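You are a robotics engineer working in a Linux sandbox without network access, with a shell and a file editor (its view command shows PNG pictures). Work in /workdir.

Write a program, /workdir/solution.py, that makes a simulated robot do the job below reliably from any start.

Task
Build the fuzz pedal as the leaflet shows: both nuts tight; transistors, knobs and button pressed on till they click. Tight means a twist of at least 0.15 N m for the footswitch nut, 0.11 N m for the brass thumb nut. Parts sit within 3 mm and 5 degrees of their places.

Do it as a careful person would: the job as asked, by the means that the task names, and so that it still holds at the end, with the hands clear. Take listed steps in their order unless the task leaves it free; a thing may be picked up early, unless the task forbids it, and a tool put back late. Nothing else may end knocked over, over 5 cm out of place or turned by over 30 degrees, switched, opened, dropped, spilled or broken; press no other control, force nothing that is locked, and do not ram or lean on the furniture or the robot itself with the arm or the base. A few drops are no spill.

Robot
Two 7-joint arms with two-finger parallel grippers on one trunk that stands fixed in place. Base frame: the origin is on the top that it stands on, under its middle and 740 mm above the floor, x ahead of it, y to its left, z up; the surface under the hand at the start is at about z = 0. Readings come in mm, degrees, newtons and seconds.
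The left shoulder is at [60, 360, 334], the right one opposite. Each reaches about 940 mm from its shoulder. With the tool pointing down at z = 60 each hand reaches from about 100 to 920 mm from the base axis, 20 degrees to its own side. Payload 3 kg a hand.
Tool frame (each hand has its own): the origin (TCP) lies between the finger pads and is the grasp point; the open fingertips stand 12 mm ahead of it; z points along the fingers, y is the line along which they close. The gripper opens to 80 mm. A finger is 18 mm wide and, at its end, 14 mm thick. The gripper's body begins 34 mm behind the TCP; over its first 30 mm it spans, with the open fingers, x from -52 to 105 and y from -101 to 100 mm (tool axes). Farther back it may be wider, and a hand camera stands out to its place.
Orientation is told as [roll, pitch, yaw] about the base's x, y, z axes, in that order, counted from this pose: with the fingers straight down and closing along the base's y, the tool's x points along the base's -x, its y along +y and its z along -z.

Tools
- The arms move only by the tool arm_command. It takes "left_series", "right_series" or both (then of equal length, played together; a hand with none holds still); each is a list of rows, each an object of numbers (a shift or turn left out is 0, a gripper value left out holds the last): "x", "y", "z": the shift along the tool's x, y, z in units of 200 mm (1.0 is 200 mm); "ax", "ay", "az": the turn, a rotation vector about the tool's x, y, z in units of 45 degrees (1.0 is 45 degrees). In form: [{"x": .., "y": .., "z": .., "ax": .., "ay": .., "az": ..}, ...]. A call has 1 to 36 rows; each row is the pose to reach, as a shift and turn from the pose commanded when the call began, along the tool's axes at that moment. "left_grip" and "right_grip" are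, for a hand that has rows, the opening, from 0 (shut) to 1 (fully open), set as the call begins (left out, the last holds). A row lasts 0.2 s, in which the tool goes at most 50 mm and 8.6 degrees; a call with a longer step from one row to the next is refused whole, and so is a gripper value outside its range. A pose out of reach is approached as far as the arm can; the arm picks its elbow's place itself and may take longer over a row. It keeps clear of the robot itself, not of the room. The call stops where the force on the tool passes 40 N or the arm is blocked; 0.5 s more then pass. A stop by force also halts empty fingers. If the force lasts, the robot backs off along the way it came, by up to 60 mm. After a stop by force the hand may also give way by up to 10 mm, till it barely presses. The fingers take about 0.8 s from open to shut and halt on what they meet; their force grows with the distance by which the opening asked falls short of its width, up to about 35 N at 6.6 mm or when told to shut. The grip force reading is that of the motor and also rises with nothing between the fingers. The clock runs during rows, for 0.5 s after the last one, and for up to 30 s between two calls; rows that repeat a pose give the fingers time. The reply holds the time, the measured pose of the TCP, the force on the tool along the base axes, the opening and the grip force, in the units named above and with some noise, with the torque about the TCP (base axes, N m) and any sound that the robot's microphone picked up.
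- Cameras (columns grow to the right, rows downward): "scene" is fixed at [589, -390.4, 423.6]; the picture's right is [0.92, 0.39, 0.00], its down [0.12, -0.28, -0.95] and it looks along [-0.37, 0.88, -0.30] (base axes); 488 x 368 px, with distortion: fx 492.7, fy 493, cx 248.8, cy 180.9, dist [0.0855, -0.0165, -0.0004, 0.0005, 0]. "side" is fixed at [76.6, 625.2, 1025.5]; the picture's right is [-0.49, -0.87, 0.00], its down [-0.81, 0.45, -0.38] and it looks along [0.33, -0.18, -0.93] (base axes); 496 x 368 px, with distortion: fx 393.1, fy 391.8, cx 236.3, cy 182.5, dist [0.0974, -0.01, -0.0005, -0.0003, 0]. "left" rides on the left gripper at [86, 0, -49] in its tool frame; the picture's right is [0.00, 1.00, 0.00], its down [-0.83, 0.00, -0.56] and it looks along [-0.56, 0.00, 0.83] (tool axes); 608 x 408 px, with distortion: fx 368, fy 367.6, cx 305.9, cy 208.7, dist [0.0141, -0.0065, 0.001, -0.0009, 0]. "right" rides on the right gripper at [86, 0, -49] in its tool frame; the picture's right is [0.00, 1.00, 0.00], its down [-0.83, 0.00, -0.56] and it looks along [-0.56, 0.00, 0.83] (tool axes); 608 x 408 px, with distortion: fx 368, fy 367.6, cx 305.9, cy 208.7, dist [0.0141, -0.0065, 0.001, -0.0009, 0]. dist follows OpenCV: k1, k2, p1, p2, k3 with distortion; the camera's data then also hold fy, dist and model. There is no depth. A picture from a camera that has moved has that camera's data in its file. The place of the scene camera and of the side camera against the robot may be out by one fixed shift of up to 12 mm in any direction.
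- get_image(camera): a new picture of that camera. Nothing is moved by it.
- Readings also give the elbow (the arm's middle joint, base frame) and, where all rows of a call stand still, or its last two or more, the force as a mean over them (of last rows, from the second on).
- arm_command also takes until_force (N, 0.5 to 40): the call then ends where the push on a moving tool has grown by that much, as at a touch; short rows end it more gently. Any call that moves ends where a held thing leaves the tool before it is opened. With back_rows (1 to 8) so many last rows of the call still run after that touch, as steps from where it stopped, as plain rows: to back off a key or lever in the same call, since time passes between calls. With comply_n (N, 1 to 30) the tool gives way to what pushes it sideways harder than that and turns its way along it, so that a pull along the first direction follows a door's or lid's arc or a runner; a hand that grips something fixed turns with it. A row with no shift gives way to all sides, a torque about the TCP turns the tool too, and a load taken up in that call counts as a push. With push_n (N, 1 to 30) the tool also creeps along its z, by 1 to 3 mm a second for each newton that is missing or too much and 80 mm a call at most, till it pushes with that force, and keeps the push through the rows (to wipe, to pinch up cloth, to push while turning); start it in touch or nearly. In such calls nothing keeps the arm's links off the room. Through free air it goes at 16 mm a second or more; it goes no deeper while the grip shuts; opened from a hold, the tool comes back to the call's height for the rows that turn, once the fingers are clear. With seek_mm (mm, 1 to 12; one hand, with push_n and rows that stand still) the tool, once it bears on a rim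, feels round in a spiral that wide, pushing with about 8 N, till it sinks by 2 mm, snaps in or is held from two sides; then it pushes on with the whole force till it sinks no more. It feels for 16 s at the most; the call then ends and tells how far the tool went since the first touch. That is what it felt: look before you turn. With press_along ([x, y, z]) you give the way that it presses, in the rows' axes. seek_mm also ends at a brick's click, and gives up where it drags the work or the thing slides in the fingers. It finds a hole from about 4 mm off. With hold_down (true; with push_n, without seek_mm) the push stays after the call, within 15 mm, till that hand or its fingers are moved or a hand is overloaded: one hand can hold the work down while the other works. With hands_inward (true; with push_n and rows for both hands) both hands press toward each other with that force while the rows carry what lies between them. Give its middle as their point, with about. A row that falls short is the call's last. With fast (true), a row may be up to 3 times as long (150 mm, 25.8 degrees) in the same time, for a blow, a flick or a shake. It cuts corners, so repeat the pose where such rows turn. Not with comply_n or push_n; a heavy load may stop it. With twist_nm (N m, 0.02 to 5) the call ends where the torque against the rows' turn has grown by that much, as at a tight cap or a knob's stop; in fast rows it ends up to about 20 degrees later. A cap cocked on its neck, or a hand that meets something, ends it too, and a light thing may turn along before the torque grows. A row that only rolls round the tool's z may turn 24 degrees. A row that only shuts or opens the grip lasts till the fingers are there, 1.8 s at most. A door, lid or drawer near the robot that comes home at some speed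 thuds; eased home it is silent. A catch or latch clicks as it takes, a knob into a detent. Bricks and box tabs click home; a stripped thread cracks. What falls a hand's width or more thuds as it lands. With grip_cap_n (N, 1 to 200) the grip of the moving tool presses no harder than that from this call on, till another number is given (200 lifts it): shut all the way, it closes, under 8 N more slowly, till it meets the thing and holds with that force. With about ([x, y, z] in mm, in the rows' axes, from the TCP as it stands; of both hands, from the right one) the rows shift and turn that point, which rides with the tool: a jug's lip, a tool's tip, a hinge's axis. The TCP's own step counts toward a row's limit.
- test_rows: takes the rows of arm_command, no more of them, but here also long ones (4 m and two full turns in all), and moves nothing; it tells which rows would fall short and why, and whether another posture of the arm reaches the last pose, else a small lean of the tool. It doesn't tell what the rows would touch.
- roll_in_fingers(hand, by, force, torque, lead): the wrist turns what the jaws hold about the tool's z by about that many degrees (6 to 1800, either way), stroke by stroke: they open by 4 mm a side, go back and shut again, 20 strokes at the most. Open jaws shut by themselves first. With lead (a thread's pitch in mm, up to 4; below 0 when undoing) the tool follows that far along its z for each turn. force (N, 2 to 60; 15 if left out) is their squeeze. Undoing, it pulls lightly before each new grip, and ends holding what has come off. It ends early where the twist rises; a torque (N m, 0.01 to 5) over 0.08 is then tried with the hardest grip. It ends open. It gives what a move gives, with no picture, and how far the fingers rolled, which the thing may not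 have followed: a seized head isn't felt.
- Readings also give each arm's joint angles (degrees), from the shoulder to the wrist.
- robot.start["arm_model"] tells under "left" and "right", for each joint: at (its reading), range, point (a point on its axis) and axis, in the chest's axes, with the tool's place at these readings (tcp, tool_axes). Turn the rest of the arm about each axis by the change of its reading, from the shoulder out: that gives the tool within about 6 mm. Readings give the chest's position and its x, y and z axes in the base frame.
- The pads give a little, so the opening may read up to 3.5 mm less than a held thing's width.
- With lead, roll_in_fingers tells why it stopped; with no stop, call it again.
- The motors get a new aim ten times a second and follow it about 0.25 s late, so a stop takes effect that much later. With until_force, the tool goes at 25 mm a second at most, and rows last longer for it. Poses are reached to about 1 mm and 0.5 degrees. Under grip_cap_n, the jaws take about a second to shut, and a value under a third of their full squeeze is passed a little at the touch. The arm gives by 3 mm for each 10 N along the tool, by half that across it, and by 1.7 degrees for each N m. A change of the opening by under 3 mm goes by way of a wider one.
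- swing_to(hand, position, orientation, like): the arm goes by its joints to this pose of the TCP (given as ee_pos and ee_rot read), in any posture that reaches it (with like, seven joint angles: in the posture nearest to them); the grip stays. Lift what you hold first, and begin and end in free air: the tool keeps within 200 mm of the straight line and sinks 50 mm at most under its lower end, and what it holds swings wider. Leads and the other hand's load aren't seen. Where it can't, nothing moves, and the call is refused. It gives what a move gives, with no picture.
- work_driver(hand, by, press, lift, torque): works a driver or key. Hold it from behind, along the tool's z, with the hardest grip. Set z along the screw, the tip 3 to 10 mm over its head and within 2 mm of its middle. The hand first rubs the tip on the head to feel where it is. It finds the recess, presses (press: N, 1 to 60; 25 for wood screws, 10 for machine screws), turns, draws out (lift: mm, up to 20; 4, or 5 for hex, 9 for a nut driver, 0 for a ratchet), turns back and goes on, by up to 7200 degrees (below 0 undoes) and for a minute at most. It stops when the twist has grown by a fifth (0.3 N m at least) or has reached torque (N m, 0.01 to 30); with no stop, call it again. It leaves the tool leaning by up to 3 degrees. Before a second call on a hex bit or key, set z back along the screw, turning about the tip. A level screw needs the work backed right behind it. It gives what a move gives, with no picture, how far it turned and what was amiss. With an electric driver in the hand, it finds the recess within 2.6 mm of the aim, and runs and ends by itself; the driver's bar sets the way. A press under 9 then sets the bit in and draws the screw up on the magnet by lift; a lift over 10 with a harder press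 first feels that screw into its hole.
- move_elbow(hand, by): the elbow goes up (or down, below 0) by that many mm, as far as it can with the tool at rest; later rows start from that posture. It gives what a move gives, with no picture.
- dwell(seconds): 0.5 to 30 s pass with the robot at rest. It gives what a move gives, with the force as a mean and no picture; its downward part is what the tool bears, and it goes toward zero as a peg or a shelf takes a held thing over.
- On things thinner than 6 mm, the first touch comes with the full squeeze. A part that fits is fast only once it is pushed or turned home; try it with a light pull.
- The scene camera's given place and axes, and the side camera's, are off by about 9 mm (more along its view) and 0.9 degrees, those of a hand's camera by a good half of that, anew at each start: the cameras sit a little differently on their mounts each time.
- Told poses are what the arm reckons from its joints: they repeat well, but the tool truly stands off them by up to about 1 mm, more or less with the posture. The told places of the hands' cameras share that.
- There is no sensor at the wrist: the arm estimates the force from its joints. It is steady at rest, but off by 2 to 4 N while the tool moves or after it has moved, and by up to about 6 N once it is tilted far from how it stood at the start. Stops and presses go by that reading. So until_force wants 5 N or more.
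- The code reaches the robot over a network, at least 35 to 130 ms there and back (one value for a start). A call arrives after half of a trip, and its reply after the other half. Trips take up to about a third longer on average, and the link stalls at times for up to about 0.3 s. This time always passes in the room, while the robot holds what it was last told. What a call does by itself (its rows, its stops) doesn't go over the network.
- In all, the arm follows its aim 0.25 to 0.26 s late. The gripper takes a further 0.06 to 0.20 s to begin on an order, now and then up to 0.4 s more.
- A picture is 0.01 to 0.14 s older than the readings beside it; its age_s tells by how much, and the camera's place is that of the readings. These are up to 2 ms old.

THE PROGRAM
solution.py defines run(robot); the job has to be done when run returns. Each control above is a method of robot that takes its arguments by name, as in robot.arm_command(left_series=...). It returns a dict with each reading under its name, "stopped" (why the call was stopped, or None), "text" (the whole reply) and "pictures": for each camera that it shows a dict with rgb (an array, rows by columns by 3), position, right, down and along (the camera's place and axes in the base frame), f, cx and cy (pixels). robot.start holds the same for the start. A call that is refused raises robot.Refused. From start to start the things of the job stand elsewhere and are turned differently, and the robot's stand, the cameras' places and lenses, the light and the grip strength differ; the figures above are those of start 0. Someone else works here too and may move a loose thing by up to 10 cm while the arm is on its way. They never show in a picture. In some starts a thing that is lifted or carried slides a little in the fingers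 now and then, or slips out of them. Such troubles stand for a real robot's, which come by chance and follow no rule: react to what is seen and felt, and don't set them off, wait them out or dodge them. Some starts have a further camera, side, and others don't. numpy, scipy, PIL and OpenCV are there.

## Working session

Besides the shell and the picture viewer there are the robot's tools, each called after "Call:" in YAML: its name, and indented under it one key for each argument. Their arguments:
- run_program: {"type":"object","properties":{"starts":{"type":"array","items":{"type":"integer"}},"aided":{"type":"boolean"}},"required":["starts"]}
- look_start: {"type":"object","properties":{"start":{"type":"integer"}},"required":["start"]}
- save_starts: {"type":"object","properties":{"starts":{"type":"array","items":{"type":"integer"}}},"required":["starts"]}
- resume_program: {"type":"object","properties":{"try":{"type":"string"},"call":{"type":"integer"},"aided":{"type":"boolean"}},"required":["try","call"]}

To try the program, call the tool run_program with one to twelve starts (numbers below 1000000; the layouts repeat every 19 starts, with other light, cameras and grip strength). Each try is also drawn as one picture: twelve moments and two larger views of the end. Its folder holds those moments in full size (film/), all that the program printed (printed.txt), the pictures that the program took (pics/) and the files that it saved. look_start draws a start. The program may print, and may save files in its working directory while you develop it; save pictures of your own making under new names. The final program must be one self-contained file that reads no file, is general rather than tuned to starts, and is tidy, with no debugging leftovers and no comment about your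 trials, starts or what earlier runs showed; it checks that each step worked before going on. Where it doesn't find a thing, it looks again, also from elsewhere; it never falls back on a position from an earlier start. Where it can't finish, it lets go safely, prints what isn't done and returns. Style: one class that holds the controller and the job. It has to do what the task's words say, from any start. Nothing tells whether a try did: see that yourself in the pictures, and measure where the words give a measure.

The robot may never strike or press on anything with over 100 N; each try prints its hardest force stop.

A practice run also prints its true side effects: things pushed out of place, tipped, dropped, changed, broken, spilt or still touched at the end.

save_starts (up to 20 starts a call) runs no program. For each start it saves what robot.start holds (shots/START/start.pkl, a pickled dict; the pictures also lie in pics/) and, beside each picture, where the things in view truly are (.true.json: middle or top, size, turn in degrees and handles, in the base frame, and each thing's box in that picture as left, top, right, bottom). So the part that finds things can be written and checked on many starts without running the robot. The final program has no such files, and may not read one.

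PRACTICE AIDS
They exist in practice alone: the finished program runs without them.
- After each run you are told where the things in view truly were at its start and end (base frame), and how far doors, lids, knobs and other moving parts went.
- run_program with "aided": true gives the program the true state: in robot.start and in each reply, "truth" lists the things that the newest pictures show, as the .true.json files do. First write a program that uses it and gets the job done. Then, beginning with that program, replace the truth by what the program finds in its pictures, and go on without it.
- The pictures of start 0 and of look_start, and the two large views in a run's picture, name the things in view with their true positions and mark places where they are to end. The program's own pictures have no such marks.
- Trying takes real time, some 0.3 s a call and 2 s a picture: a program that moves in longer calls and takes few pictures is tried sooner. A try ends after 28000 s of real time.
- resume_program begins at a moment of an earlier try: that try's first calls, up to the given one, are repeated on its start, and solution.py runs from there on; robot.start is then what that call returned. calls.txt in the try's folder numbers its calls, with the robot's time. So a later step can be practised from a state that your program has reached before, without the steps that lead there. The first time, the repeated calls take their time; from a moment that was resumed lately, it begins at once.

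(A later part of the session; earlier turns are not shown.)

View /workdir/runs/074_start218/film.png

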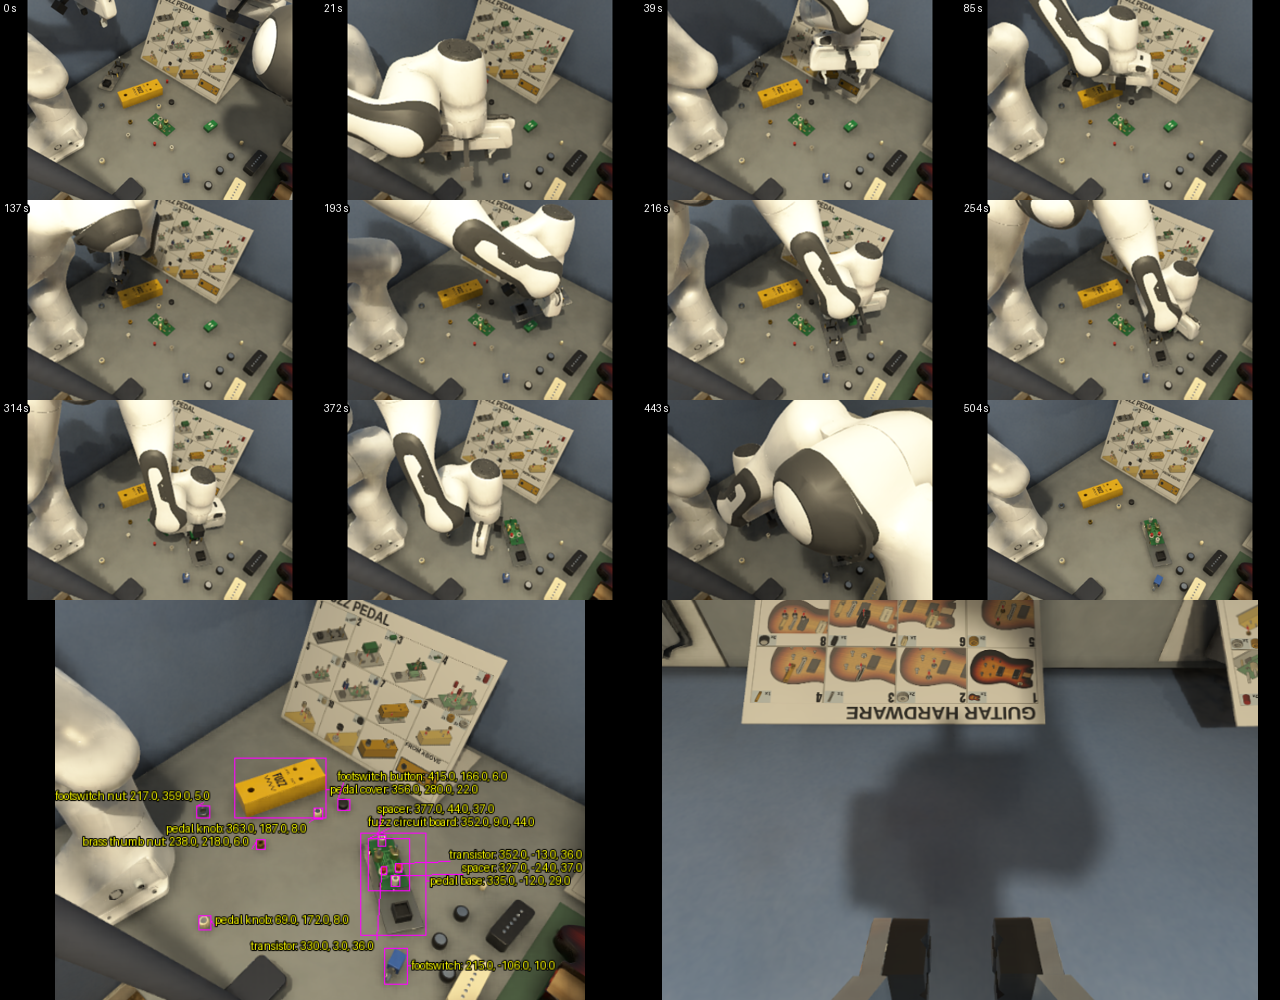

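```bash
cd /workdir; cat final/00_head*.py final/20_arm*.py
```

```text
"""Build the fuzz pedal as its leaflet shows.

The hand cameras find the parts by their colours and measure them by fitting their edges. Each step of the leaflet
is then planned, done by feel and checked. What goes wrong is a setback, after which the step starts afresh.

Lengths are in mm, and poses are 4 x 4 matrices in the base frame. A part's frame has its origin under its middle,
z up and x towards the end of the pedal that carries the tall stud.
"""
import heapq
from functools import cache
from itertools import islice
from types import SimpleNamespace

import cv2
import numpy as np
from numpy.linalg import inv as inverse
from scipy.spatial.transform import Rotation

BOTH = (1, -1)
HANDS = ('left', 'right')
FIXED = (0, 0, 0, 0, 0, 0)
DOWN = np.diag([-1.0, 1.0, -1.0, 1.0])


# -------------------------------------------------------------------- geometry

def box(x, y, size_x, size_y, low, high):
    return ('box', x, y, size_x / 2, size_y / 2, low, high)


def cylinder(x, y, diameter, low, high, top_diameter=None):
    return ('cylinder', x, y, diameter / 2, (top_diameter or diameter) / 2, low, high)


def rim(x, y, diameter, height):
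    return ('rim', x, y, diameter / 2, diameter / 2, height, height)


def frame(x=0.0, y=0.0, z=0.0, yaw=0.0, pitch=0.0, roll=0.0):
    pose = np.eye(4)
    pose[:3, :3] = Rotation.from_euler('xyz', [roll, pitch, yaw], degrees=True).as_matrix()
    pose[:3, 3] = x, y, z
    return pose


def nudge(vector):
    """The pose made of a shift and a rotation vector in degrees."""
    pose = np.eye(4)
    pose[:3, :3] = cv2.Rodrigues(np.radians(np.array(vector[3:], float)))[0]
    pose[:3, 3] = vector[:3]
    return pose


def offset(start, end):
    """Shift and rotation vector (degrees) from one pose to another, along the first one's axes."""
    change = inverse(start) @ end
    return np.r_[change[:3, 3], Rotation.from_matrix(change[:3, :3]).as_rotvec(degrees=True)]


def carry(pose, points):
    """Points given in the frame of one pose, or of each of several, as they lie in the outer frame."""
    moved = points @ np.swapaxes(pose[..., :3, :3], -1, -2)
    return moved + (pose[:3, 3] if pose.ndim == 2 else pose[:, None, :3, 3])


def above(pose, rise):
    """The tool pose drawn back along the fingers till it is so much higher."""
    pose = np.array(pose)
    pose[..., :3, 3] += pose[..., :3, 2] * rise / np.minimum(pose[..., 2:3, 2], -0.5)
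    return pose


def turned(pose, axis, angle):
    """The pose turned about an upright axis through a point."""
    return frame(*axis, angle) @ frame(*-axis) @ pose


def heading(pose):
    return np.degrees(np.arctan2(pose[1, 0], pose[0, 0]))


def length(vectors):
    return np.sqrt((np.asarray(vectors) ** 2).sum(-1))


def solid(*gaps):
    """Signed distance from a box, given the distances from its faces."""
    gaps = np.array(gaps)
    return np.sqrt((np.maximum(gaps, 0) ** 2).sum(0)) + np.minimum(gaps.max(0), 0)


def attitude(pose):
    """1 for a part that stands, 0 for one that lies on its side, -1 for one that stands on its head."""
    return int(round(pose[2, 2]))


def resting(kind, up):
    """A part's pose in some attitude, from the point under its middle; one that lies has its top towards x."""
    _, _, _, radius, _, _, height = SHAPES[kind][0]
    dome = 2 if kind == 'button' else 0
    return {1: np.eye(4), 0: frame(-height / 2, 0, radius, pitch=90), -1: frame(z=height + dome, roll=180)}[up]


def model(kind, pose):
    """A stand-in for a thing of some kind at a pose."""
    return SimpleNamespace(kind=kind, pose=pose)


def among(thing, things):
    return any(thing is other for other in things)


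def by_cost(choices):
    return sorted(choices, key=lambda choice: choice.cost)


# -------------------------------------------------------------------- the robot and the room

# The arm's links as (offset along x, twist about x, offset along z).
LINKS = [(0, 0, 0), (0, -90, 0), (0, 90, 316), (82.5, 90, 0), (-82.5, -90, 384), (0, 90, 0), (88, 90, 0)]
WRIST_TO_TCP = 207
PARKED = np.radians([0, -30, 0, -105, 0, 90, 0])
# Balls that cover the arm, as (link, x, y, z, radius); link 7 is the hand.
BALLS = np.array(
    [(0, 0, y, z, r) for y, z, r in ((-75, 0, 60), (-30, -50, 60), (0, -120, 60), (0, -180, 60))]
    + [(1, 0, y, z, r) for y, z, r in ((0, 75, 60), (-55, 35, 60), (-120, 0, 60), (-175, 0, 60))]
    + [(2, 0, 0, -85, 58), (2, 45, 30, -40, 56), (2, 82, 58, 0, 58)]
    + [(3, 0, 0, 56, 58), (3, -45, 45, 30, 56), (3, -82, 95, 0, 60)]
    + [(4, 0, 0, -220, 60), (4, 0, 45, -170, 50), (4, 0, 82, -120, 36), (4, 0, 92, -65, 40), (4, 0, 75, 0, 56)]
    + [(5, 0, 0, 5, 54), (5, 85, 32, 0, 52), (5, 88, -15, 0, 48), (6, 0, 0, 75, 48)]
    + [(7, 0, y, z, r) for y in (-74, -38, 0, 38, 74) for z, r in ((-62, 30), (-95, 33))]
    + [(7, 0, 64, -122, 30), (7, 0, -64, -122, 30), (7, -28, 0, -62, 30), (7, -28, 0, -92, 30)]
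    + [(7, 93, 0, -72, 25), (7, 50, 0, -100, 20), (7, 0, 0, -8, 20)], float)
INNER_BALLS, OUTER_BALLS, MOVING_BALLS = slice(0, 9), slice(18, None), slice(4, None)
HAND_CORNERS = np.array([(-52, y, z) for y in (-22, 0, 22) for z in (-46, -100)] + [(93.5, 0, -48), (112, 0, -80)]
                        + [(x, y, -38) for x in (-28, 28) for y in range(-100, 101, 25)])
# Points of the hand, and how far the robot keeps each from the axis of an arm's column.
KEEP_OFF = np.array([(x, y * side, z, r) for side in BOTH for x, y, z, r in (
    (0, 78, -49, 122), (-2, 82, -96, 118), (106, 9, -70, 103), (-47, 14, -49, 103), (9, 0, -126, 154), (0, 15, 0, 85))])

# The hands keep this far from the wall and the leaflet (x, y) only until the cameras have measured both.
CLOSEST_WALL = 530.0
CLOSEST_LEAFLET = (450, 600)
WALL_GAP = 12  # between the table's edge and the wall
WORK_WIDTH = 720  # of the table beside the wall; a guitar lies beyond it
GUITAR_HEIGHT = 36
LEAFLET_LEAN = np.radians(27)
LEAFLET_HALF_WIDTH = 210
LEAFLET_HEIGHT = 268

# -------------------------------------------------------------------- the parts

SHAPES = {
    'base': [box(0, 0, 180, 64, 2.5, 6), box(-62, 0, 27.8, 27.8, 6, 24.7), box(-62, 0, 21.6, 21.6, 24.7, 24.7),
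             cylinder(-14, 0, 6, 6, 43), cylinder(70, 0, 6, 6, 55.8)]
    + [cylinder(x, 20 * side, 5, 6, 26) for x in (-4, 64) for side in BOTH]
    + [box(30 + 26.6 * end, 0, 2.8, 33.6, 6, 13.7) for end in BOTH]
    + [box(30 + 20.1 * end, 15.4 * side, 15.8, 2.8, 6, 13.7) for end in BOTH for side in BOTH],
    'battery': [box(0, 0, 48.5, 26.5, 0, 17.5)],
    'board': [box(0, 0, 103, 46, 0, 1.65), rim(-41.5, 0, 7.8, 1.65), rim(42.5, 0, 7.8, 1.65)]
    + [piece for side in BOTH for piece in (
        cylinder(-17.5, 13.5 * side, 16, 1.65, 6.1), rim(-17.5, 13.5 * side, 10.45, 6.1),
        cylinder(10.5, 14.5 * side, 15.8, 1.65, 18.15), cylinder(10.5, 14.5 * side, 6, 18.15, 34.8))],
    'transistor': [cylinder(0, 0, 9.5, 0, 14.3)],
    'spacer': [cylinder(0, 0, 13, 0, 16.4), rim(0, 0, 7, 16.4), rim(0, 0, 7, -0.1)],
    'footswitch': [box(0, 0, 19.6, 19.6, 0, 27), cylinder(0, 0, 11.2, 27, 40), cylinder(0, 0, 7.7, 40, 49)],
    'cover': [box(0, 0, 172, 56, 0, 43), rim(-62, 0, 13.4, 43), rim(70, 0, 7.5, 43),
              rim(38, 14.5, 8.75, 43), rim(38, -14.5, 8.75, 43)],
    'thumb nut': [cylinder(0, 0, 15.6, 0, 10), rim(0, 0, 6.7, 10), rim(0, 0, 6.7, -0.1)],
    'footswitch nut': [cylinder(0, 0, 23.2, 0, 8.4), rim(0, 0, 12.6, 8.4), rim(0, 0, 12.6, -0.1)],
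    'knob': [cylinder(0, 0, 17, 0, 14.5, 15), rim(0, 0, 11.3, 14.6), rim(0, 0, 6.8, -0.1)],
    'button': [cylinder(0, 0, 22, 0, 10), rim(0, 0, 8.5, -0.1)],
    'guitar knob': [cylinder(0, 0, 23.5, 0, 15, 22), rim(0, 0, 17.2, 15.5)],
    'guitar switch tip': [cylinder(0, 0, 12, 0, 17.2, 6.4)],
}
LARGE = ('cover', 'board', 'base')
BLIND_HOLES = ('knob', 'button')
STRANGERS = ['guitar knob'] * 3 + ['guitar switch tip']
# The turns in which a part looks the same; a part that is not listed is round.
SYMMETRY = {'base': (0,), 'battery': (0,), 'board': (0,), 'cover': (0,), 'footswitch': (0, 90, 180, 270)}
ANY_TURN = tuple(range(0, 360, 15))

# The colours of each kind of thing and where they show; the first one is where the search for it starts.
PAINT = {
    'cover': [('yellow', rim(-42, 0, 8, 43)), ('yellow', box(0, 0, 164, 49, 43, 43)),
              ('plain', box(0, 0, 220, 104, 22, 22))],
    'base': [('dark', rim(-62, 0, 8, 18)), ('dark', box(-62, 0, 24.5, 24.5, 24, 24)),
             ('dark', box(3.4, 0, 0.1, 30, 12, 12)), ('dark', box(56.6, 0, 0.1, 30, 12, 12)),
             ('not dark', box(-62, 0, 46, 54, 6, 6))],
    'board': [('green', rim(32, 0, 4, 1)), ('green', box(0, 0, 97, 40, 1, 1)), ('plain', box(0, 0, 115, 58, 0, 0)),
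              ('light', rim(-17.5, 13.5, 13.2, 6)), ('light', rim(-17.5, -13.5, 13.2, 6))],
    'battery': [('green', rim(16, 0, 4, 17.5)), ('green', box(0, 0, 42, 22, 17.5, 17.5))],
    'footswitch': [('blue', rim(0, 0, 16, 14)), ('blue', box(0, 0, 17, 17, 26, 26))],
    'transistor': [('red', rim(0, 0, 4, 12))],
    'thumb nut': [('yellow', rim(0, 0, 12, 9))],
    'spacer': [('light', rim(0, 0, 10, 16.7))],
    'knob': [('light', rim(0, 0, 13.5, 14))],
    'footswitch nut': [('odd', rim(0, 0, 19, 9)), ('plain', rim(0, 0, 19, 9))],
    'button': [('dark', rim(0, 0, 17, 9)), ('dark', rim(0, 0, 7, 11))],
    'guitar knob': [('dark', rim(0, 0, 21.5, 12))],
    'guitar switch tip': [('light', rim(0, 0, 4, 14))],
}
# Further colours that show when a thing stands alone on the table.
PAINT_ALONE = {
    'cover': [('dark', rim(-62, 0, 3, 43))],
    'base': [('plain', box(30, 0, 24, 14, 6, 6))],
    'board': [],
    'battery': [('plain', box(0, 0, 68, 46, 9, 9))],
    'footswitch': [('plain', rim(0, 0, 50, 14))],
    'transistor': [('plain', rim(0, 0, 24, 8))],
    'thumb nut': [('plain', rim(0, 0, 28, 5))],
    'spacer': [('not light', rim(0, 0, 2, 16.7)), ('not light', rim(0, 0, 24, 14))],
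    'knob': [('not light', rim(0, 0, 28, 10)), ('not dark', rim(0, 0, 4, 14.7))],
    'footswitch nut': [('not light', rim(0, 0, 4, 9)), ('not odd', rim(0, 0, 42, 4))],
    'button': [('not dark', rim(0, 0, 38, 5))],
    'guitar knob': [('not dark', rim(0, 0, 9, 15)), ('not dark', rim(0, 0, 42, 7))],
    'guitar switch tip': [('not light', rim(0, 0, 20, 10))],
}
# Points that are white on the battery's label, and green when it lies the other way round.
LABEL = np.array([(x, y, 17.5) for x, y in ((-5.5, 5), (2.5, 8), (2.5, 2.3), (-1, 2.2), (-2.7, -5), (2, -6.7))])

# How a part is held: where (x, y), how far the fingertips stay over its foot, its width there, and the hand's turns.
HOLDS = {
    'base': [(-14, 0, 30, 6, ANY_TURN[::2])],
    'battery': [(0, 0, 4, 26.5, (0, 180))],
    'board': [(10.5, 0, 5, 44.8, (0, 180))],
    'transistor': [(0, 0, 6.5, 9.6, (0,))],
    'spacer': [(0, 0, 5, 13, (0,))],
    'footswitch': [(0, 0, 10, 19.8, (0,))],
    'cover': [(-34, 0, 20, 56, (0,)), (34, 0, 20, 56, (180,))],
    'thumb nut': [(0, 0, 2.5, 16, (0,))],
    'footswitch nut': [(0, 0, 2.5, 24, (0,))],
    'knob': [(0, 0, 3, 16.5, (0,))],
    'button': [(0, 0, 2.5, 22, (0,))],
}
# Further holds that serve to fetch a part from a tight corner, but not to fit it.
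SPARE_HOLDS = {
    'base': [(-62, 0, 10, 27.8, (0, 90, 180, 270)), (70, 0, 40, 6, ANY_TURN[::2])],
    'battery': [(0, 0, 4, 48, (90, 270)), (14, 0, 4, 26.5, (0, 180)), (-14, 0, 4, 26.5, (0, 180))],
    'board': [(10.5, 14.5 * side, 20, 6, ANY_TURN[::2]) for side in BOTH],
    'transistor': [(0, 0, 2, 9.6, (0,))],
    'spacer': [(0, 0, 2, 13, (0,))],
    'footswitch': [(0, 0, 28, 11.8, (0, 22, 45, 68))],
    'cover': [(x, 0, 20, 56, (0, 180)) for x in (0, 54, -54, 74, -74)],
}

# The leaflet's steps: the part, what it goes on, its seat there, how far over the seat it is still clear, and how.
STEPS = [SimpleNamespace(kind=kind, host=host, seat=frame(*seat), entry=entry, way=way)
         for kind, host, seat, entry, way in (
             ('battery', 'base', (30, 0, 6), 8, 'lay'),
             ('board', 'base', (27.5, 0, 26), 31, 'lay'),
             ('transistor', 'board', (-17.5, 13.5, 1.65), 4.5, 'press'),
             ('transistor', 'board', (-17.5, -13.5, 1.65), 4.5, 'press'),
             ('spacer', 'base', (-14, 0, 27.65), 16.5, 'lay'),
             ('spacer', 'base', (70, 0, 27.65), 29.5, 'lay'),
             ('footswitch', 'base', (-62, 0, 18), 7, 'lay'),
             ('cover', 'base', (0, 0, 6), 62, 'lay'),
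             ('thumb nut', 'cover', (70, 0, 43), 8, 'screw'),
             ('footswitch nut', 'cover', (-62, 0, 43), 20, 'screw'),
             ('knob', 'cover', (38, 14.5, 45), 11, 'press'),
             ('knob', 'cover', (38, -14.5, 45), 11, 'press'),
             ('button', 'cover', (-62, 0, 54), 9, 'press'))]
TIGHT = {'thumb nut': 0.11, 'footswitch nut': 0.15}  # N m
NUT_HEIGHT = {'thumb nut': 11.0, 'footswitch nut': 9.0}
THREAD_PITCH = 1.0
THREAD_LENGTH = 5.5

# -------------------------------------------------------------------- ways of working

HOVER = 72  # how far over a grip the hand begins and ends its straight way
TRAVEL_FLOOR = 74  # over all that stands on the table
RAKE = 75  # how far the cover is drawn out of a corner
# Leans of the hand, each with how far the part then stands ahead of the grasp point.
LEANS = [(0, 0), (-18, 0), (20, 0), (-34, 0), (40, 0), (-34, 4), (55, 4), (-34, 7), (55, 7), (58, 7), (55, 9), (62, 9)]
# Leans of the hand for taking a part that lies on its side and for standing it up; it rights itself by the rest.
TUMBLES = [(-34, 45), (45, -34)]
# Where a part is tried, from the middle of its seat, when it meets a rim.
PECKS = [(0, 0), (1, 0), (-1, 0), (0, 1), (0, -1), (1.4, 1), (-1.4, -1), (1.4, -1), (-1.4, 1), (2.2, 0), (-2.2, 0)]
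# How far over its seat a part may have been left, for each way of fitting it.
SEAT_RISES = {'lay': (0,), 'press': (1, 4), 'screw': (1, 4, 7)}
SEARCH_TURNS = {**dict.fromkeys(SYMMETRY, (-6, -3, 0, 3, 6)), 'footswitch': range(-42, 45, 7)}
# Views that calibrate a camera: the hand's turn and lean, and where the target lies in the camera's frame.
CALIBRATION_VIEWS = [(0, 0, (-70, -20, 200)), (0, 0, (70, -20, 200)), (60, 30, (0, 0, 200)), (120, 0, (0, -55, 170)),
                     (180, 25, (-70, -20, 210)), (180, 25, (70, -20, 210)), (240, 0, (0, 25, 220)),
                     (300, 30, (0, -45, 190))]
DEPTH_ERRORS = (-24, -16, -8, 0, 8, 16, 24)  # of a camera that is not yet calibrated
TIGHTENING_STROKES = 42
TWIST_ERROR = 0.25  # N m by which the twist may be misread
ATTEMPTS = 30  # at one step
REPEATS = 7  # of the very same setback


class PedalBuilder:
    """Controls both arms, finds the parts with the hand cameras and builds the pedal.

    A thing has a `pose` (None while it is lost), a `seat` (its pose on the base, once it is built in), `near` (where
    it was when it was last lost) and `misfits` (how often it was tried in a seat since). A thing in a hand also has a
    `grip`, its pose in the tool's frame. `whim` grows with the setbacks of a step and makes the plans vary.
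    """

    def __init__(self, robot):
< truncated lines 302-454 >
...       gaps = [self.room_gap(carry(poses, hand[:, 1:4])) - hand[:, 4]]
        gaps[0][:, -1] += 10  # the fingers are thinner than their ball
        gaps += [length(marks[..., :2] - arm.shoulder[:2] * (1.07, 0.983)) - KEEP_OFF[:, 3] + 2 for arm in self.arms]
        if load:
            gaps.append(self.room_gap(carry(poses @ load.grip, self.cloud(load.kind, 25))) + 8)
        return np.hstack(gaps).min(1)

    def arm_gap(self, arm, postures, beside=None):
        """The least distance of the arm from the room, itself and the other arm, which is parked or else `beside`."""
        postures, other = np.atleast_2d(postures), self.other(arm)
        balls, radius, limb = self.balls(arm, postures), BALLS[:, 4], (BALLS[:, 0] > 0) & (BALLS[:, 0] < 7)
        gap = (np.minimum(self.room_gap(balls[:, limb]), balls[:, limb, 2] - 25) - radius[limb]).min(1)
        unfolded = np.degrees(postures[:, 3] - 0.3 * postures[:, 4]) + 179
        gap = np.min([gap, self.wall - 60 - balls[:, 0, 1], 5 + 6 * unfolded], 0)
        others = self.balls(other, other.parked if beside is None else beside)
        for mine, theirs, sizes in ((OUTER_BALLS, balls[:, INNER_BALLS], radius[INNER_BALLS] + 8),
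                                    (MOVING_BALLS, others, radius + 5)):
            own = balls[:, mine]
            square = (own ** 2).sum(2)[:, :, None] + (theirs ** 2).sum(2)[:, None] - 2 * own @ theirs.transpose(0, 2, 1)
            gap = np.minimum(gap, (np.sqrt(square.clip(0)) - radius[mine, None] - sizes).min((1, 2)))
        return np.minimum(gap, self.tool_gap(self.links(arm, postures)[:, 7], arm.load))

    def hand_gap(self, poses, opening, things):
        """For each tool pose, how near the hand is to the things; below zero if it meets the table or the guitar."""
        poses, half = np.asarray(poses), opening / 2
        _, y, z = np.moveaxis(carry(poses, self.hand_corners(opening)), -1, 0)
        z[:, :-4] -= GUITAR_HEIGHT * (y[:, :-4] < self.wall - WORK_WIDTH - 10)
        gaps = np.where(z.min(1) > 0.8, 100.0, -1.0)
        for thing in things:
            near = (length(thing.pose[:3, 3] - poses[:, :3, 3]) < 300) & (gaps > 0)
            points = carry(thing.pose, self.cloud(thing.kind))
            x, y, z = np.moveaxis((points - poses[near, None, :3, 3]) @ poses[near, :3, :3], -1, 0)
            y = np.abs(y)
            finger = solid(np.abs(x) - 9, np.abs(y - half - 7) - 7, z - 12)
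            knuckle = solid(np.abs(x) - 11, np.abs(y - half - 15) - 11, z + 10)
            palm = solid(np.abs(x) - 32, y - 102, z + 34)
            camera = solid(np.abs(x - 26) - 78, y - 22, z + 46)
            wrist = solid(np.hypot(x, y) - 58, z + 110)
            gaps[near] = np.minimum(gaps[near], np.min([finger, knuckle, palm, camera, wrist], (0, 2)))
        return gaps

    def lowest(self, arm, poses):
        """The height of the lowest point of the hand and its load, at one or more tool poses."""
        points = self.hand_corners(arm.gap)
        if arm.load:
            points = np.vstack([points, carry(arm.load.grip, self.cloud(arm.load.kind, 25))])
        return carry(poses, points)[..., 2].min(-1)

    # ---------------------------------------------------------------- moving

    @staticmethod
    def note(reply, arm):
        roll, pitch, yaw = reply[arm.name + '_ee_rot']
        arm.pose = frame(*reply[arm.name + '_ee_pos'], yaw, pitch, roll) @ DOWN
        arm.q = np.radians(np.array(reply[arm.name + '_joint angles']) * arm.sign + arm.zero)
        arm.gap = reply[arm.name + '_finger_gap']

    def call(self, control, **arguments):
        reply = getattr(self.robot, control)(**arguments)
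        for arm in self.arms:
            self.note(reply, arm)
        return reply

    def check_load(self, arm, reply):
        if arm.load and (arm.gap < arm.load.width - 3 or 'left the tool' in str(reply['stopped'])):
            thing, arm.load = arm.load, None
            self.lose(thing, arm.pose[:3, 3])
            raise RuntimeError(f'the {thing.kind} slipped out of the fingers')

    def foresee(self, arm, changes):
        """The postures that the arm picks for itself over rows of shifts and turns."""
        postures = [arm.q]
        for change in changes:
            postures.append(self.follow(arm, postures[-1], arm.aim @ nudge(change))[0][0])
        return postures

    def send(self, arm, changes, opening=None, **options):
        """Play rows of shifts and turns, unless the arm would touch something; gives the robot's reply."""
        postures = self.foresee(arm, changes)
        gaps = self.arm_gap(arm, postures, self.other(arm).q)
        if gaps.min() < min(-10, gaps[0] - 3):
            arm.refused += postures
            raise RuntimeError('the arm has no room for a move')
        options[arm.name + '_series'] = [dict(zip(('x', 'y', 'z', 'ax', 'ay', 'az'), row.tolist()))
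                                         for row in np.array(changes) / np.repeat([200, 45], 3)]
        if opening is not None:
            options[arm.name + '_grip'] = float(np.clip(opening / 80, 0, 1))
        reply = self.call('arm_command', **options)
        arm.aim = arm.pose if reply['stopped'] or 'out of reach' in reply['text'] else arm.aim @ nudge(changes[-1])
        self.check_load(arm, reply)
        if reply['stopped'] and not options.keys() & {'until_force', 'twist_nm'}:
            raise RuntimeError('the hand was stopped on its way')
        return reply

    def move(self, arm, *poses, step=35.0, opening=None, **options):
        """Take the tool straight to one pose after the other, in shorter rows where the joints would swing far."""
        for fineness in (1, 2, 4):
            rows = [np.zeros(6)]
            for pose in poses:
                leg = offset(arm.aim, pose) - rows[-1]
                count = fineness * np.ceil(max(length(leg[:3]) / step, length(leg[3:]) / 7))
                rows += list(rows[-1] + np.linspace(0, 1, int(np.clip(count, 1, 36 // len(poses))) + 1)[1:, None] * leg)
            if np.abs(np.diff(self.foresee(arm, rows), axis=0)).max() < 0.25:
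                break
        return self.send(arm, rows[1:], opening, **options)

    def set_fingers(self, arm, opening):
        self.send(arm, [FIXED], opening)

    def roll(self, arm, angle, opening=None, push=0.0, step=23.0, **options):
        """Set the fingers, then roll the tool about its own axis, pushed so much farther along it."""
        angles = np.linspace(0, angle, int(abs(angle) / step) + 2)
        rows = [FIXED] + [(0, 0, push * (1 + abs(turn) / 600), 0, 0, turn) for turn in angles]
        return self.send(arm, rows, opening, **options)

    def settle(self, arm, pose):
        """Go to a pose in free air and take out what the arm is then still off by."""
        self.move(arm, pose)
        for _ in range(2):
            error = offset(arm.pose, pose)
            if length(error[:2]) < 0.6 and abs(error[2]) < 1.5 and length(error[3:]) < 0.5:
                break
            self.move(arm, arm.aim @ nudge(error))

    @staticmethod
    def allowed(arm, postures):
        """Which postures are not like one that the arm failed to take."""
        return np.all([np.abs(postures - old).max(1) > 0.35 for old in arm.refused] + [np.ones(len(postures))], 0)

    def travel_gap(self, arm, postures):
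        heights = self.lowest(arm, self.links(arm, postures)[:, 7])
        return np.minimum(self.arm_gap(arm, postures, self.other(arm).q), heights - TRAVEL_FLOOR + 20)

    def waypoints(self, arm, ends):
        """The two ends of a way, then postures in free air through which it may lead."""
        if arm.roadmap is None:
            random, side = np.random.default_rng(0), np.sign(arm.shoulder[1])
            poses = [frame(x, y * side, z, yaw) @ DOWN for x, y, z, yaw in
                     random.uniform([150, -100, 200, -180], [560, 480, 620, 180], (400, 4))]
            arm.roadmap = random.permutation(self.postures(arm, poses, 25)[0])[:900]
        nodes, tools = [arm.parked[None], arm.roadmap], self.links(arm, ends)[:, 7]
        for shift in ((0, 0, 30), (0, 0, 60), (0, 0, 130), (60, 0, 100), (-50, 0, 100), (60, -60, 100), (60, 60, 100)):
            lifted, reached = self.follow(arm, ends, frame(*shift) @ tools)
            nodes.append(lifted[reached])
        nodes = np.vstack(nodes)
        return np.vstack([ends, nodes[(self.travel_gap(arm, nodes) > 25) & self.allowed(arm, nodes)]])

    def route(self, arm, goal):
        """Postures by which the arm can swing to the goal, clear of everything and with a load kept low, or None."""
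        ends, weights = np.array([arm.q, goal]), np.array([1.5, 1.5, 1.5, 1.2, 1, 1, 0.5])
        nodes, margin = self.waypoints(arm, ends), min(20.0, self.travel_gap(arm, ends).min() - 2)
        remaining, heights = length((nodes - goal) * weights), self.links(arm, nodes)[:, 7, 2, 3]
        tolls = 0.3 + bool(arm.load) * (heights - heights[:2].max()).clip(0) / 100
        queue, parents = [(0.0, 0.0, 0, 0)], {}
        for _ in range(4000):
            if not queue:
                break
            _, cost, node, parent = heapq.heappop(queue)
            if node in parents:
                continue
            leg = np.linspace(nodes[parent], nodes[node], int(np.abs(nodes[node] - nodes[parent]).max() / 0.05) + 2)
            near = np.minimum(length(leg - ends[0]), length(leg - ends[1]))
            if node and (self.travel_gap(arm, leg) < np.minimum(20, margin + 30 * near)).any():
                continue
            parents[node] = parent
            if node == 1:
                path = [1]
                while path[0]:
                    path.insert(0, parents[path[0]])
                return nodes[path]
            costs = cost + length((nodes - nodes[node]) * weights) + tolls
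            for after in np.r_[1, np.argsort(costs + remaining)[:30], np.argsort(costs)[:30]]:
                heapq.heappush(queue, (costs[after] + 1.5 * remaining[after], costs[after], after, node))
        return None

    def swing(self, arm, start, end):
        """Swing along one leg of a route, in halves where need be; False if the arm did not get to its end."""
        def in_halves():
            middle = (start + end) / 2
            return np.abs(end - start).max() > 0.3 and self.swing(arm, start, middle) and self.swing(arm, middle, end)

        track = self.links(arm, np.linspace(start, end, 9))[:, 7]
        goal, points = track[-1], track[:, :3, 3]
        bow, dip = length(points - np.linspace(points[0], points[-1], 9)), points[[0, -1], 2].min() - points[:, 2]
        if bow.max() >= 120 or dip.max() >= 30:
            return in_halves()
        angles = Rotation.from_matrix((goal @ DOWN)[:3, :3]).as_euler('xyz', degrees=True)
        try:
            reply = self.call('swing_to', hand=arm.name, position=points[-1].tolist(), orientation=angles.tolist(),
                              like=((np.degrees(end) - arm.zero) * arm.sign).tolist())
        except self.robot.Refused:
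            return in_halves()
        there = not reply['stopped'] and length(offset(arm.pose, goal)[:3]) < 8
        arm.aim = goal if there else arm.pose
        self.check_load(arm, reply)
        return there

    def travel(self, arm, goal):
        """Park the other arm and swing to a posture; False if there is no way."""
        other = self.other(arm)
        if goal is not arm.parked and not self.idle(other) and not self.travel(other, other.parked):
            return False
        for _ in range(3):
            if np.abs(arm.q - goal).max() < 0.01:
                return True
            path = self.route(arm, goal)
            if path is None:
                break
            missed = next((end for start, end in zip(path, path[1:]) if not self.swing(arm, start, end)), None)
            if missed is None:
                return True
            if (missed == goal).all():
                break
            arm.refused.append(missed)
        arm.refused.append(goal)
        return False

    def reach(self, arm, posture):
        if not self.travel(arm, posture):
            raise RuntimeError('the arm found no way')

    def options(self, arm, poses, rise=0.0, margin=5.0, start=None):
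        """The best posture for each tool pose that the arm can take and also reach from `rise` above it.

        Gives (cost, index of the pose, posture above it), cheapest first. Postures like `start` are cheaper.
        """
        poses = np.reshape(poses, (-1, 4, 4))
        free = np.flatnonzero(self.tool_gap(poses) > margin) if len(poses) else []
        if not len(free):
            return []
        low, index = self.postures(arm, poses[free], 5 if len(free) < 40 else 10)
        if not len(low):
            return []
        index, slack = free[index], np.minimum(low - arm.low, arm.high - low)
        cost = (np.clip(0.45 - slack, 0, None) ** 2).sum(1) * 25 + 0.25 * (low[:, [2, 4]] ** 2).sum(1)
        cost += 8 * np.clip(low[:, 3] + 0.8, 0, None) + self.whim * self.random.random(len(poses))[index]
        cost += 0.12 * length(low - arm.q) if start is None else 0.6 * length((low - start) * (1, 1, 1, 1, 1, 1, 0.3))
        gap = np.concatenate([self.arm_gap(arm, low[first:first + 500]) for first in range(0, len(low), 500)])
        cost += ((45 - gap).clip(0) / 20) ** 2 + ((15 - gap).clip(0) / 4) ** 2
        order = np.lexsort((cost, index))
        order = order[gap[order] > margin]
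        order = order[np.arange(len(order)) - np.searchsorted(index[order], index[order]) < 8]  # eight for each pose
        high, index, cost = low[order], index[order], cost[order]
        if rise and len(order):
            for share in (0.5, 1):
                high, reached = self.follow(arm, high, above(poses[index], rise * share))
                cost = np.where(reached & (self.arm_gap(arm, high) > margin), cost, np.inf)
        cost += 3 * (np.abs(high - low[order]).max(1, initial=0) - 0.7).clip(0)
        best, usable = {}, np.flatnonzero(np.isfinite(cost) & self.allowed(arm, high))
        for i in usable[np.argsort(cost[usable])]:
            best.setdefault(index[i], (cost[i], index[i], high[i]))
        return list(best.values())

    def go(self, arm, poses):
        """Travel to the handiest of the tool poses; gives its number, or None."""
        for _, number, posture in self.options(arm, poses)[:3]:
            if self.travel(arm, posture):
                return number
        return None

    def roll_room(self, arm, posture, pose):
        """How far the tool can roll back and forth at a pose near a posture, in degrees."""
        room = []
        for way in (-10, 10):
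            turn, now = 0, posture
            while abs(turn) < 140:
                now, reached = self.follow(arm, now, pose @ frame(yaw=turn + way))
                if not reached[0] or abs(now[0, 6]) > 2.6 or self.arm_gap(arm, now)[0] < 12:
                    break
                turn += way
            room.append(turn)
        return room
```

```bash
cd /workdir; sed -n 1,165p final/20_arm*.py
```

```text
    # ---------------------------------------------------------------- kinematics

    def make_arm(self, hand):
        """An arm's state. Its postures are joint angles in radians, counted alike for both arms."""
        start = self.robot.start
        joints = start['arm_model'][hand]
        side = -1 if hand == 'left' else 1
        sign = np.array([side, 1, side, -1, side, -1, side])
        zero = np.array([0, 0, 0, 0, 0, 180, 45 * side])
        limits = np.sort(np.radians(np.array(joints['range']) * sign[:, None] + zero[:, None]), axis=1)
        arm = SimpleNamespace(
            name=hand, sign=sign, zero=zero, low=limits[:, 0], high=limits[:, 1],
            shoulder=np.add(joints['point'][0], start['chest position']), flange=frame(z=WRIST_TO_TCP),
            parked=np.r_[PARKED[:6], np.radians(zero[6])], roadmap=None, refused=[],
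            calibrated=False, misses=0, load=None)
        arm.low[4], arm.high[4], arm.high[5] = np.radians([-135, 135, 195])
        self.note(start, arm)
        twist = heading(inverse(self.links(arm, arm.q)[0, 7]) @ arm.pose)
        arm.flange = frame(z=WRIST_TO_TCP, yaw=45 * round(twist / 45))
        arm.aim, arm.camera = arm.pose, inverse(arm.pose) @ self.camera_pose(start['pictures'][hand])
        return arm

    def other(self, arm):
        return next(each for each in self.arms if each is not arm)

    @staticmethod
    def idle(arm):
        return np.abs(arm.q - arm.parked).max() < 0.3

    @staticmethod
    def links(arm, postures):
        """The frames of the seven links and of the tool, for each posture."""
        postures = np.atleast_2d(postures)
        frames = np.zeros((len(postures), 8, 4, 4))
        pose = np.eye(4)
        pose[:3, 3] = arm.shoulder
        for joint, (along, twist, up) in enumerate(LINKS):
            c, s = np.cos(postures[:, joint]), np.sin(postures[:, joint])
            ct, st = np.cos(np.radians(twist)), np.sin(np.radians(twist))
            step = np.zeros((len(postures), 4, 4))
            step[:, :3, 0] = np.c_[c, s * ct, s * st]
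            step[:, :3, 1] = np.c_[-s, c * ct, c * st]
            step[:, :3, 2] = 0, -st, ct
            step[:, :, 3] = along, -st * up, ct * up, 1
            pose = frames[:, joint] = pose @ step
        frames[:, 7] = pose @ arm.flange
        return frames

    @staticmethod
    def postures(arm, poses, step=5):
        """All postures that give the tool poses, by the last joint's angle, and the pose that each one gives."""
        last = np.arange(arm.low[6] + 0.05, arm.high[6], np.radians(step))
        index = np.repeat(np.arange(len(poses)), len(last))
        q7 = np.tile(last, len(poses))[:, None]
        hub = (np.asarray(poses) @ inverse(arm.flange))[index]
        x6 = hub[:, :3, 0] * np.cos(q7) - hub[:, :3, 1] * np.sin(q7)
        y6 = -hub[:, :3, 2]
        z6 = np.cross(x6, y6)
        reach = hub[:, :3, 3] - LINKS[6][0] * x6 - arm.shoulder
        bend, upper, fore = LINKS[3][0], LINKS[2][2], LINKS[4][2]
        a, b = np.hypot(upper, bend), np.hypot(fore, bend)
        found = []

        def dot(u, v):
            return (u * v).sum(1, keepdims=True)

        with np.errstate(invalid='ignore', divide='ignore'):
            q4 = np.arccos((a * a + b * b - dot(reach, reach)) / (2 * a * b))
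            q4 += np.arctan2(upper, bend) + np.arctan2(fore, bend) - 2 * np.pi
            across = bend * (np.cos(q4) - 1) + upper * np.sin(q4)
            along = fore - bend * np.sin(q4) + upper * np.cos(q4)
            spread = np.arccos(along / np.hypot(dot(reach, x6), dot(reach, y6)))
            for wrist in BOTH:
                q6 = (np.arctan2(dot(reach, x6), dot(reach, y6)) + wrist * spread + 1) % (2 * np.pi) - 1
                z5 = x6 * np.sin(q6) + y6 * np.cos(q6)
                x4 = (reach - along * z5) / across
                q5 = np.arctan2(dot(x4, z6), dot(x4, x6 * np.cos(q6) - y6 * np.sin(q6)))
                z3, x3 = x4 * np.sin(q4) + z5 * np.cos(q4), x4 * np.cos(q4) - z5 * np.sin(q4)
                for lean in BOTH:
                    q1, q2 = np.arctan2(lean * z3[:, 1:2], lean * z3[:, :1]), lean * np.arccos(z3[:, 2:])
                    x2 = np.c_[np.cos(q1) * np.cos(q2), np.sin(q1) * np.cos(q2), -np.sin(q2)]
                    q3 = np.arctan2(x3[:, 1:2] * np.cos(q1) - x3[:, :1] * np.sin(q1), dot(x3, x2))
                    found.append(np.c_[q1, q2, q3, q4, q5, q6, q7])
        found, index = np.vstack(found), np.tile(index, 4)
        valid = ((found > arm.low + 0.04) & (found < arm.high - 0.04)).all(1)
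        return found[valid], index[valid]

    def follow(self, arm, postures, poses):
        """The postures that the arm takes on a short straight move to the poses, and whether it gets there."""
        postures = np.atleast_2d(postures).copy()
        for _ in range(10):
            frames = self.links(arm, postures)
            tool, axes = frames[:, 7], frames[:, :7, :3, 2]
            turn = Rotation.from_matrix(poses[..., :3, :3] @ tool[:, :3, :3].transpose(0, 2, 1)).as_rotvec()
            error = np.c_[(poses[..., :3, 3] - tool[:, :3, 3]) / 300, turn]
            rates = np.concatenate([np.cross(axes, tool[:, None, :3, 3] - frames[:, :7, :3, 3]) / 300, axes], 2)
            step = rates @ np.linalg.solve(rates.transpose(0, 2, 1) @ rates + 1e-4 * np.eye(6), error[..., None])
            postures += step[..., 0] * np.minimum(1, 0.3 / (np.abs(step).max(1) + 1e-9))
            if np.abs(error).max() < 1e-3:
                break
        inside = ((postures > arm.low + 0.015) & (postures < arm.high - 0.015)).all(1)
        return postures, inside & (np.abs(error).max(1) < 3e-3)

    # ---------------------------------------------------------------- clearances

    def balls(self, arm, postures):
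        """The middles of the balls that cover the arm, for each posture."""
        frames = self.links(arm, postures)[:, BALLS[:, 0].astype(int)]
        return (frames[..., :3, :3] @ BALLS[:, 1:4, None])[..., 0] + frames[..., :3, 3]

    def cloud(self, kind, step=3.0):
        """Points on a part's edges and sides and, for the cover, on its top."""
        solids = SHAPES[kind] + [rim(x, y, 2 * radius, z) for form, x, y, radius, _, low, high in SHAPES[kind]
                                 if form == 'cylinder' for z in np.arange(low + 2 * step, high, 2 * step)]
        if kind == 'cover':
            solids.append(box(0, 0, 140, 20, 43, 43))
        return self.edges(solids, step)[:, :3]

    @staticmethod
    def hand_corners(opening):
        """The outermost points of the hand; the last four are those of the fingertips."""
        return np.vstack([HAND_CORNERS] + [(x, side * (opening / 2 + 14), 12) for x in (-9, 9) for side in BOTH])

    def room_gap(self, points):
        """Distance of points from the walls, the leaflet, the robot's mast and the feet of both arms."""
        x, y, z = np.moveaxis(points, -1, 0)
        u, v, _ = np.moveaxis(carry(inverse(self.leaflet), points), -1, 0)
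        walls = [self.wall - y, y + 540, self.leaflet[0, 3] + 205 - x]
        leaflet = solid(z * np.sin(LEAFLET_LEAN) - u * np.cos(LEAFLET_LEAN), v - LEAFLET_HALF_WIDTH, z - LEAFLET_HEIGHT)
        mast = [solid(np.hypot(x, y) - 50, z - 70), np.hypot(x + 15 + 0.1 * z, y) - 28,
                solid(np.abs(x + 24) - 96, np.abs(y) - 28, np.abs(z - 92) - 16)]
        feet = []
        for arm in self.arms:
            ahead, aside = x - arm.shoulder[0], y - arm.shoulder[1]
            feet.append(solid(np.hypot(ahead - np.clip(ahead, -90, 0), aside) - 73 + 0.08 * z.clip(0, 140), z - 140))
            feet.append(solid(np.abs(ahead + 70) - 88, np.abs(aside) - 94, z - 22))
        return np.min([*walls, leaflet, *mast, *feet], 0)

    def tool_gap(self, poses, load=None):
        """The least distance of the hand and its load from the room, and from the zone that the robot keeps free."""
        hand, marks = BALLS[BALLS[:, 0] == 7], carry(poses, KEEP_OFF[:, :3])
        gaps = [self.room_gap(carry(poses, hand[:, 1:4])) - hand[:, 4]]
        gaps[0][:, -1] += 10  # the fingers are thinner than their ball
        gaps += [length(marks[..., :2] - arm.shoulder[:2] * (1.07, 0.983)) - KEEP_OFF[:, 3] + 2 for arm in self.arms]
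        if load:
            gaps.append(self.room_gap(carry(poses @ load.grip, self.cloud(load.kind, 25))) + 8)
        return np.hstack(gaps).min(1)

    def arm_gap(self, arm, postures, beside=None):
        """The least distance of the arm from the room, itself and the other arm, which is parked or else `beside`."""
        postures, other = np.atleast_2d(postures), self.other(arm)
        balls, radius, limb = self.balls(arm, postures), BALLS[:, 4], (BALLS[:, 0] > 0) & (BALLS[:, 0] < 7)
        gap = (np.minimum(self.room_gap(balls[:, limb]), balls[:, limb, 2] - 25) - radius[limb]).min(1)
        unfolded = np.degrees(postures[:, 3] - 0.3 * postures[:, 4]) + 179
        gap = np.min([gap, self.wall - 60 - balls[:, 0, 1], 5 + 6 * unfolded], 0)
        others = self.balls(other, other.parked if beside is None else beside)
        for mine, theirs, sizes in ((OUTER_BALLS, balls[:, INNER_BALLS], radius[INNER_BALLS] + 8),
                                    (MOVING_BALLS, others, radius + 5)):
            own = balls[:, mine]
            square = (own ** 2).sum(2)[:, :, None] + (theirs ** 2).sum(2)[:, None] - 2 * own @ theirs.transpose(0, 2, 1)
            gap = np.minimum(gap, (np.sqrt(square.clip(0)) - radius[mine, None] - sizes).min((1, 2)))
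        return np.minimum(gap, self.tool_gap(self.links(arm, postures)[:, 7], arm.load))

    def hand_gap(self, poses, opening, things):
        """For each tool pose, how near the hand is to the things; below zero if it meets the table or the guitar."""
```

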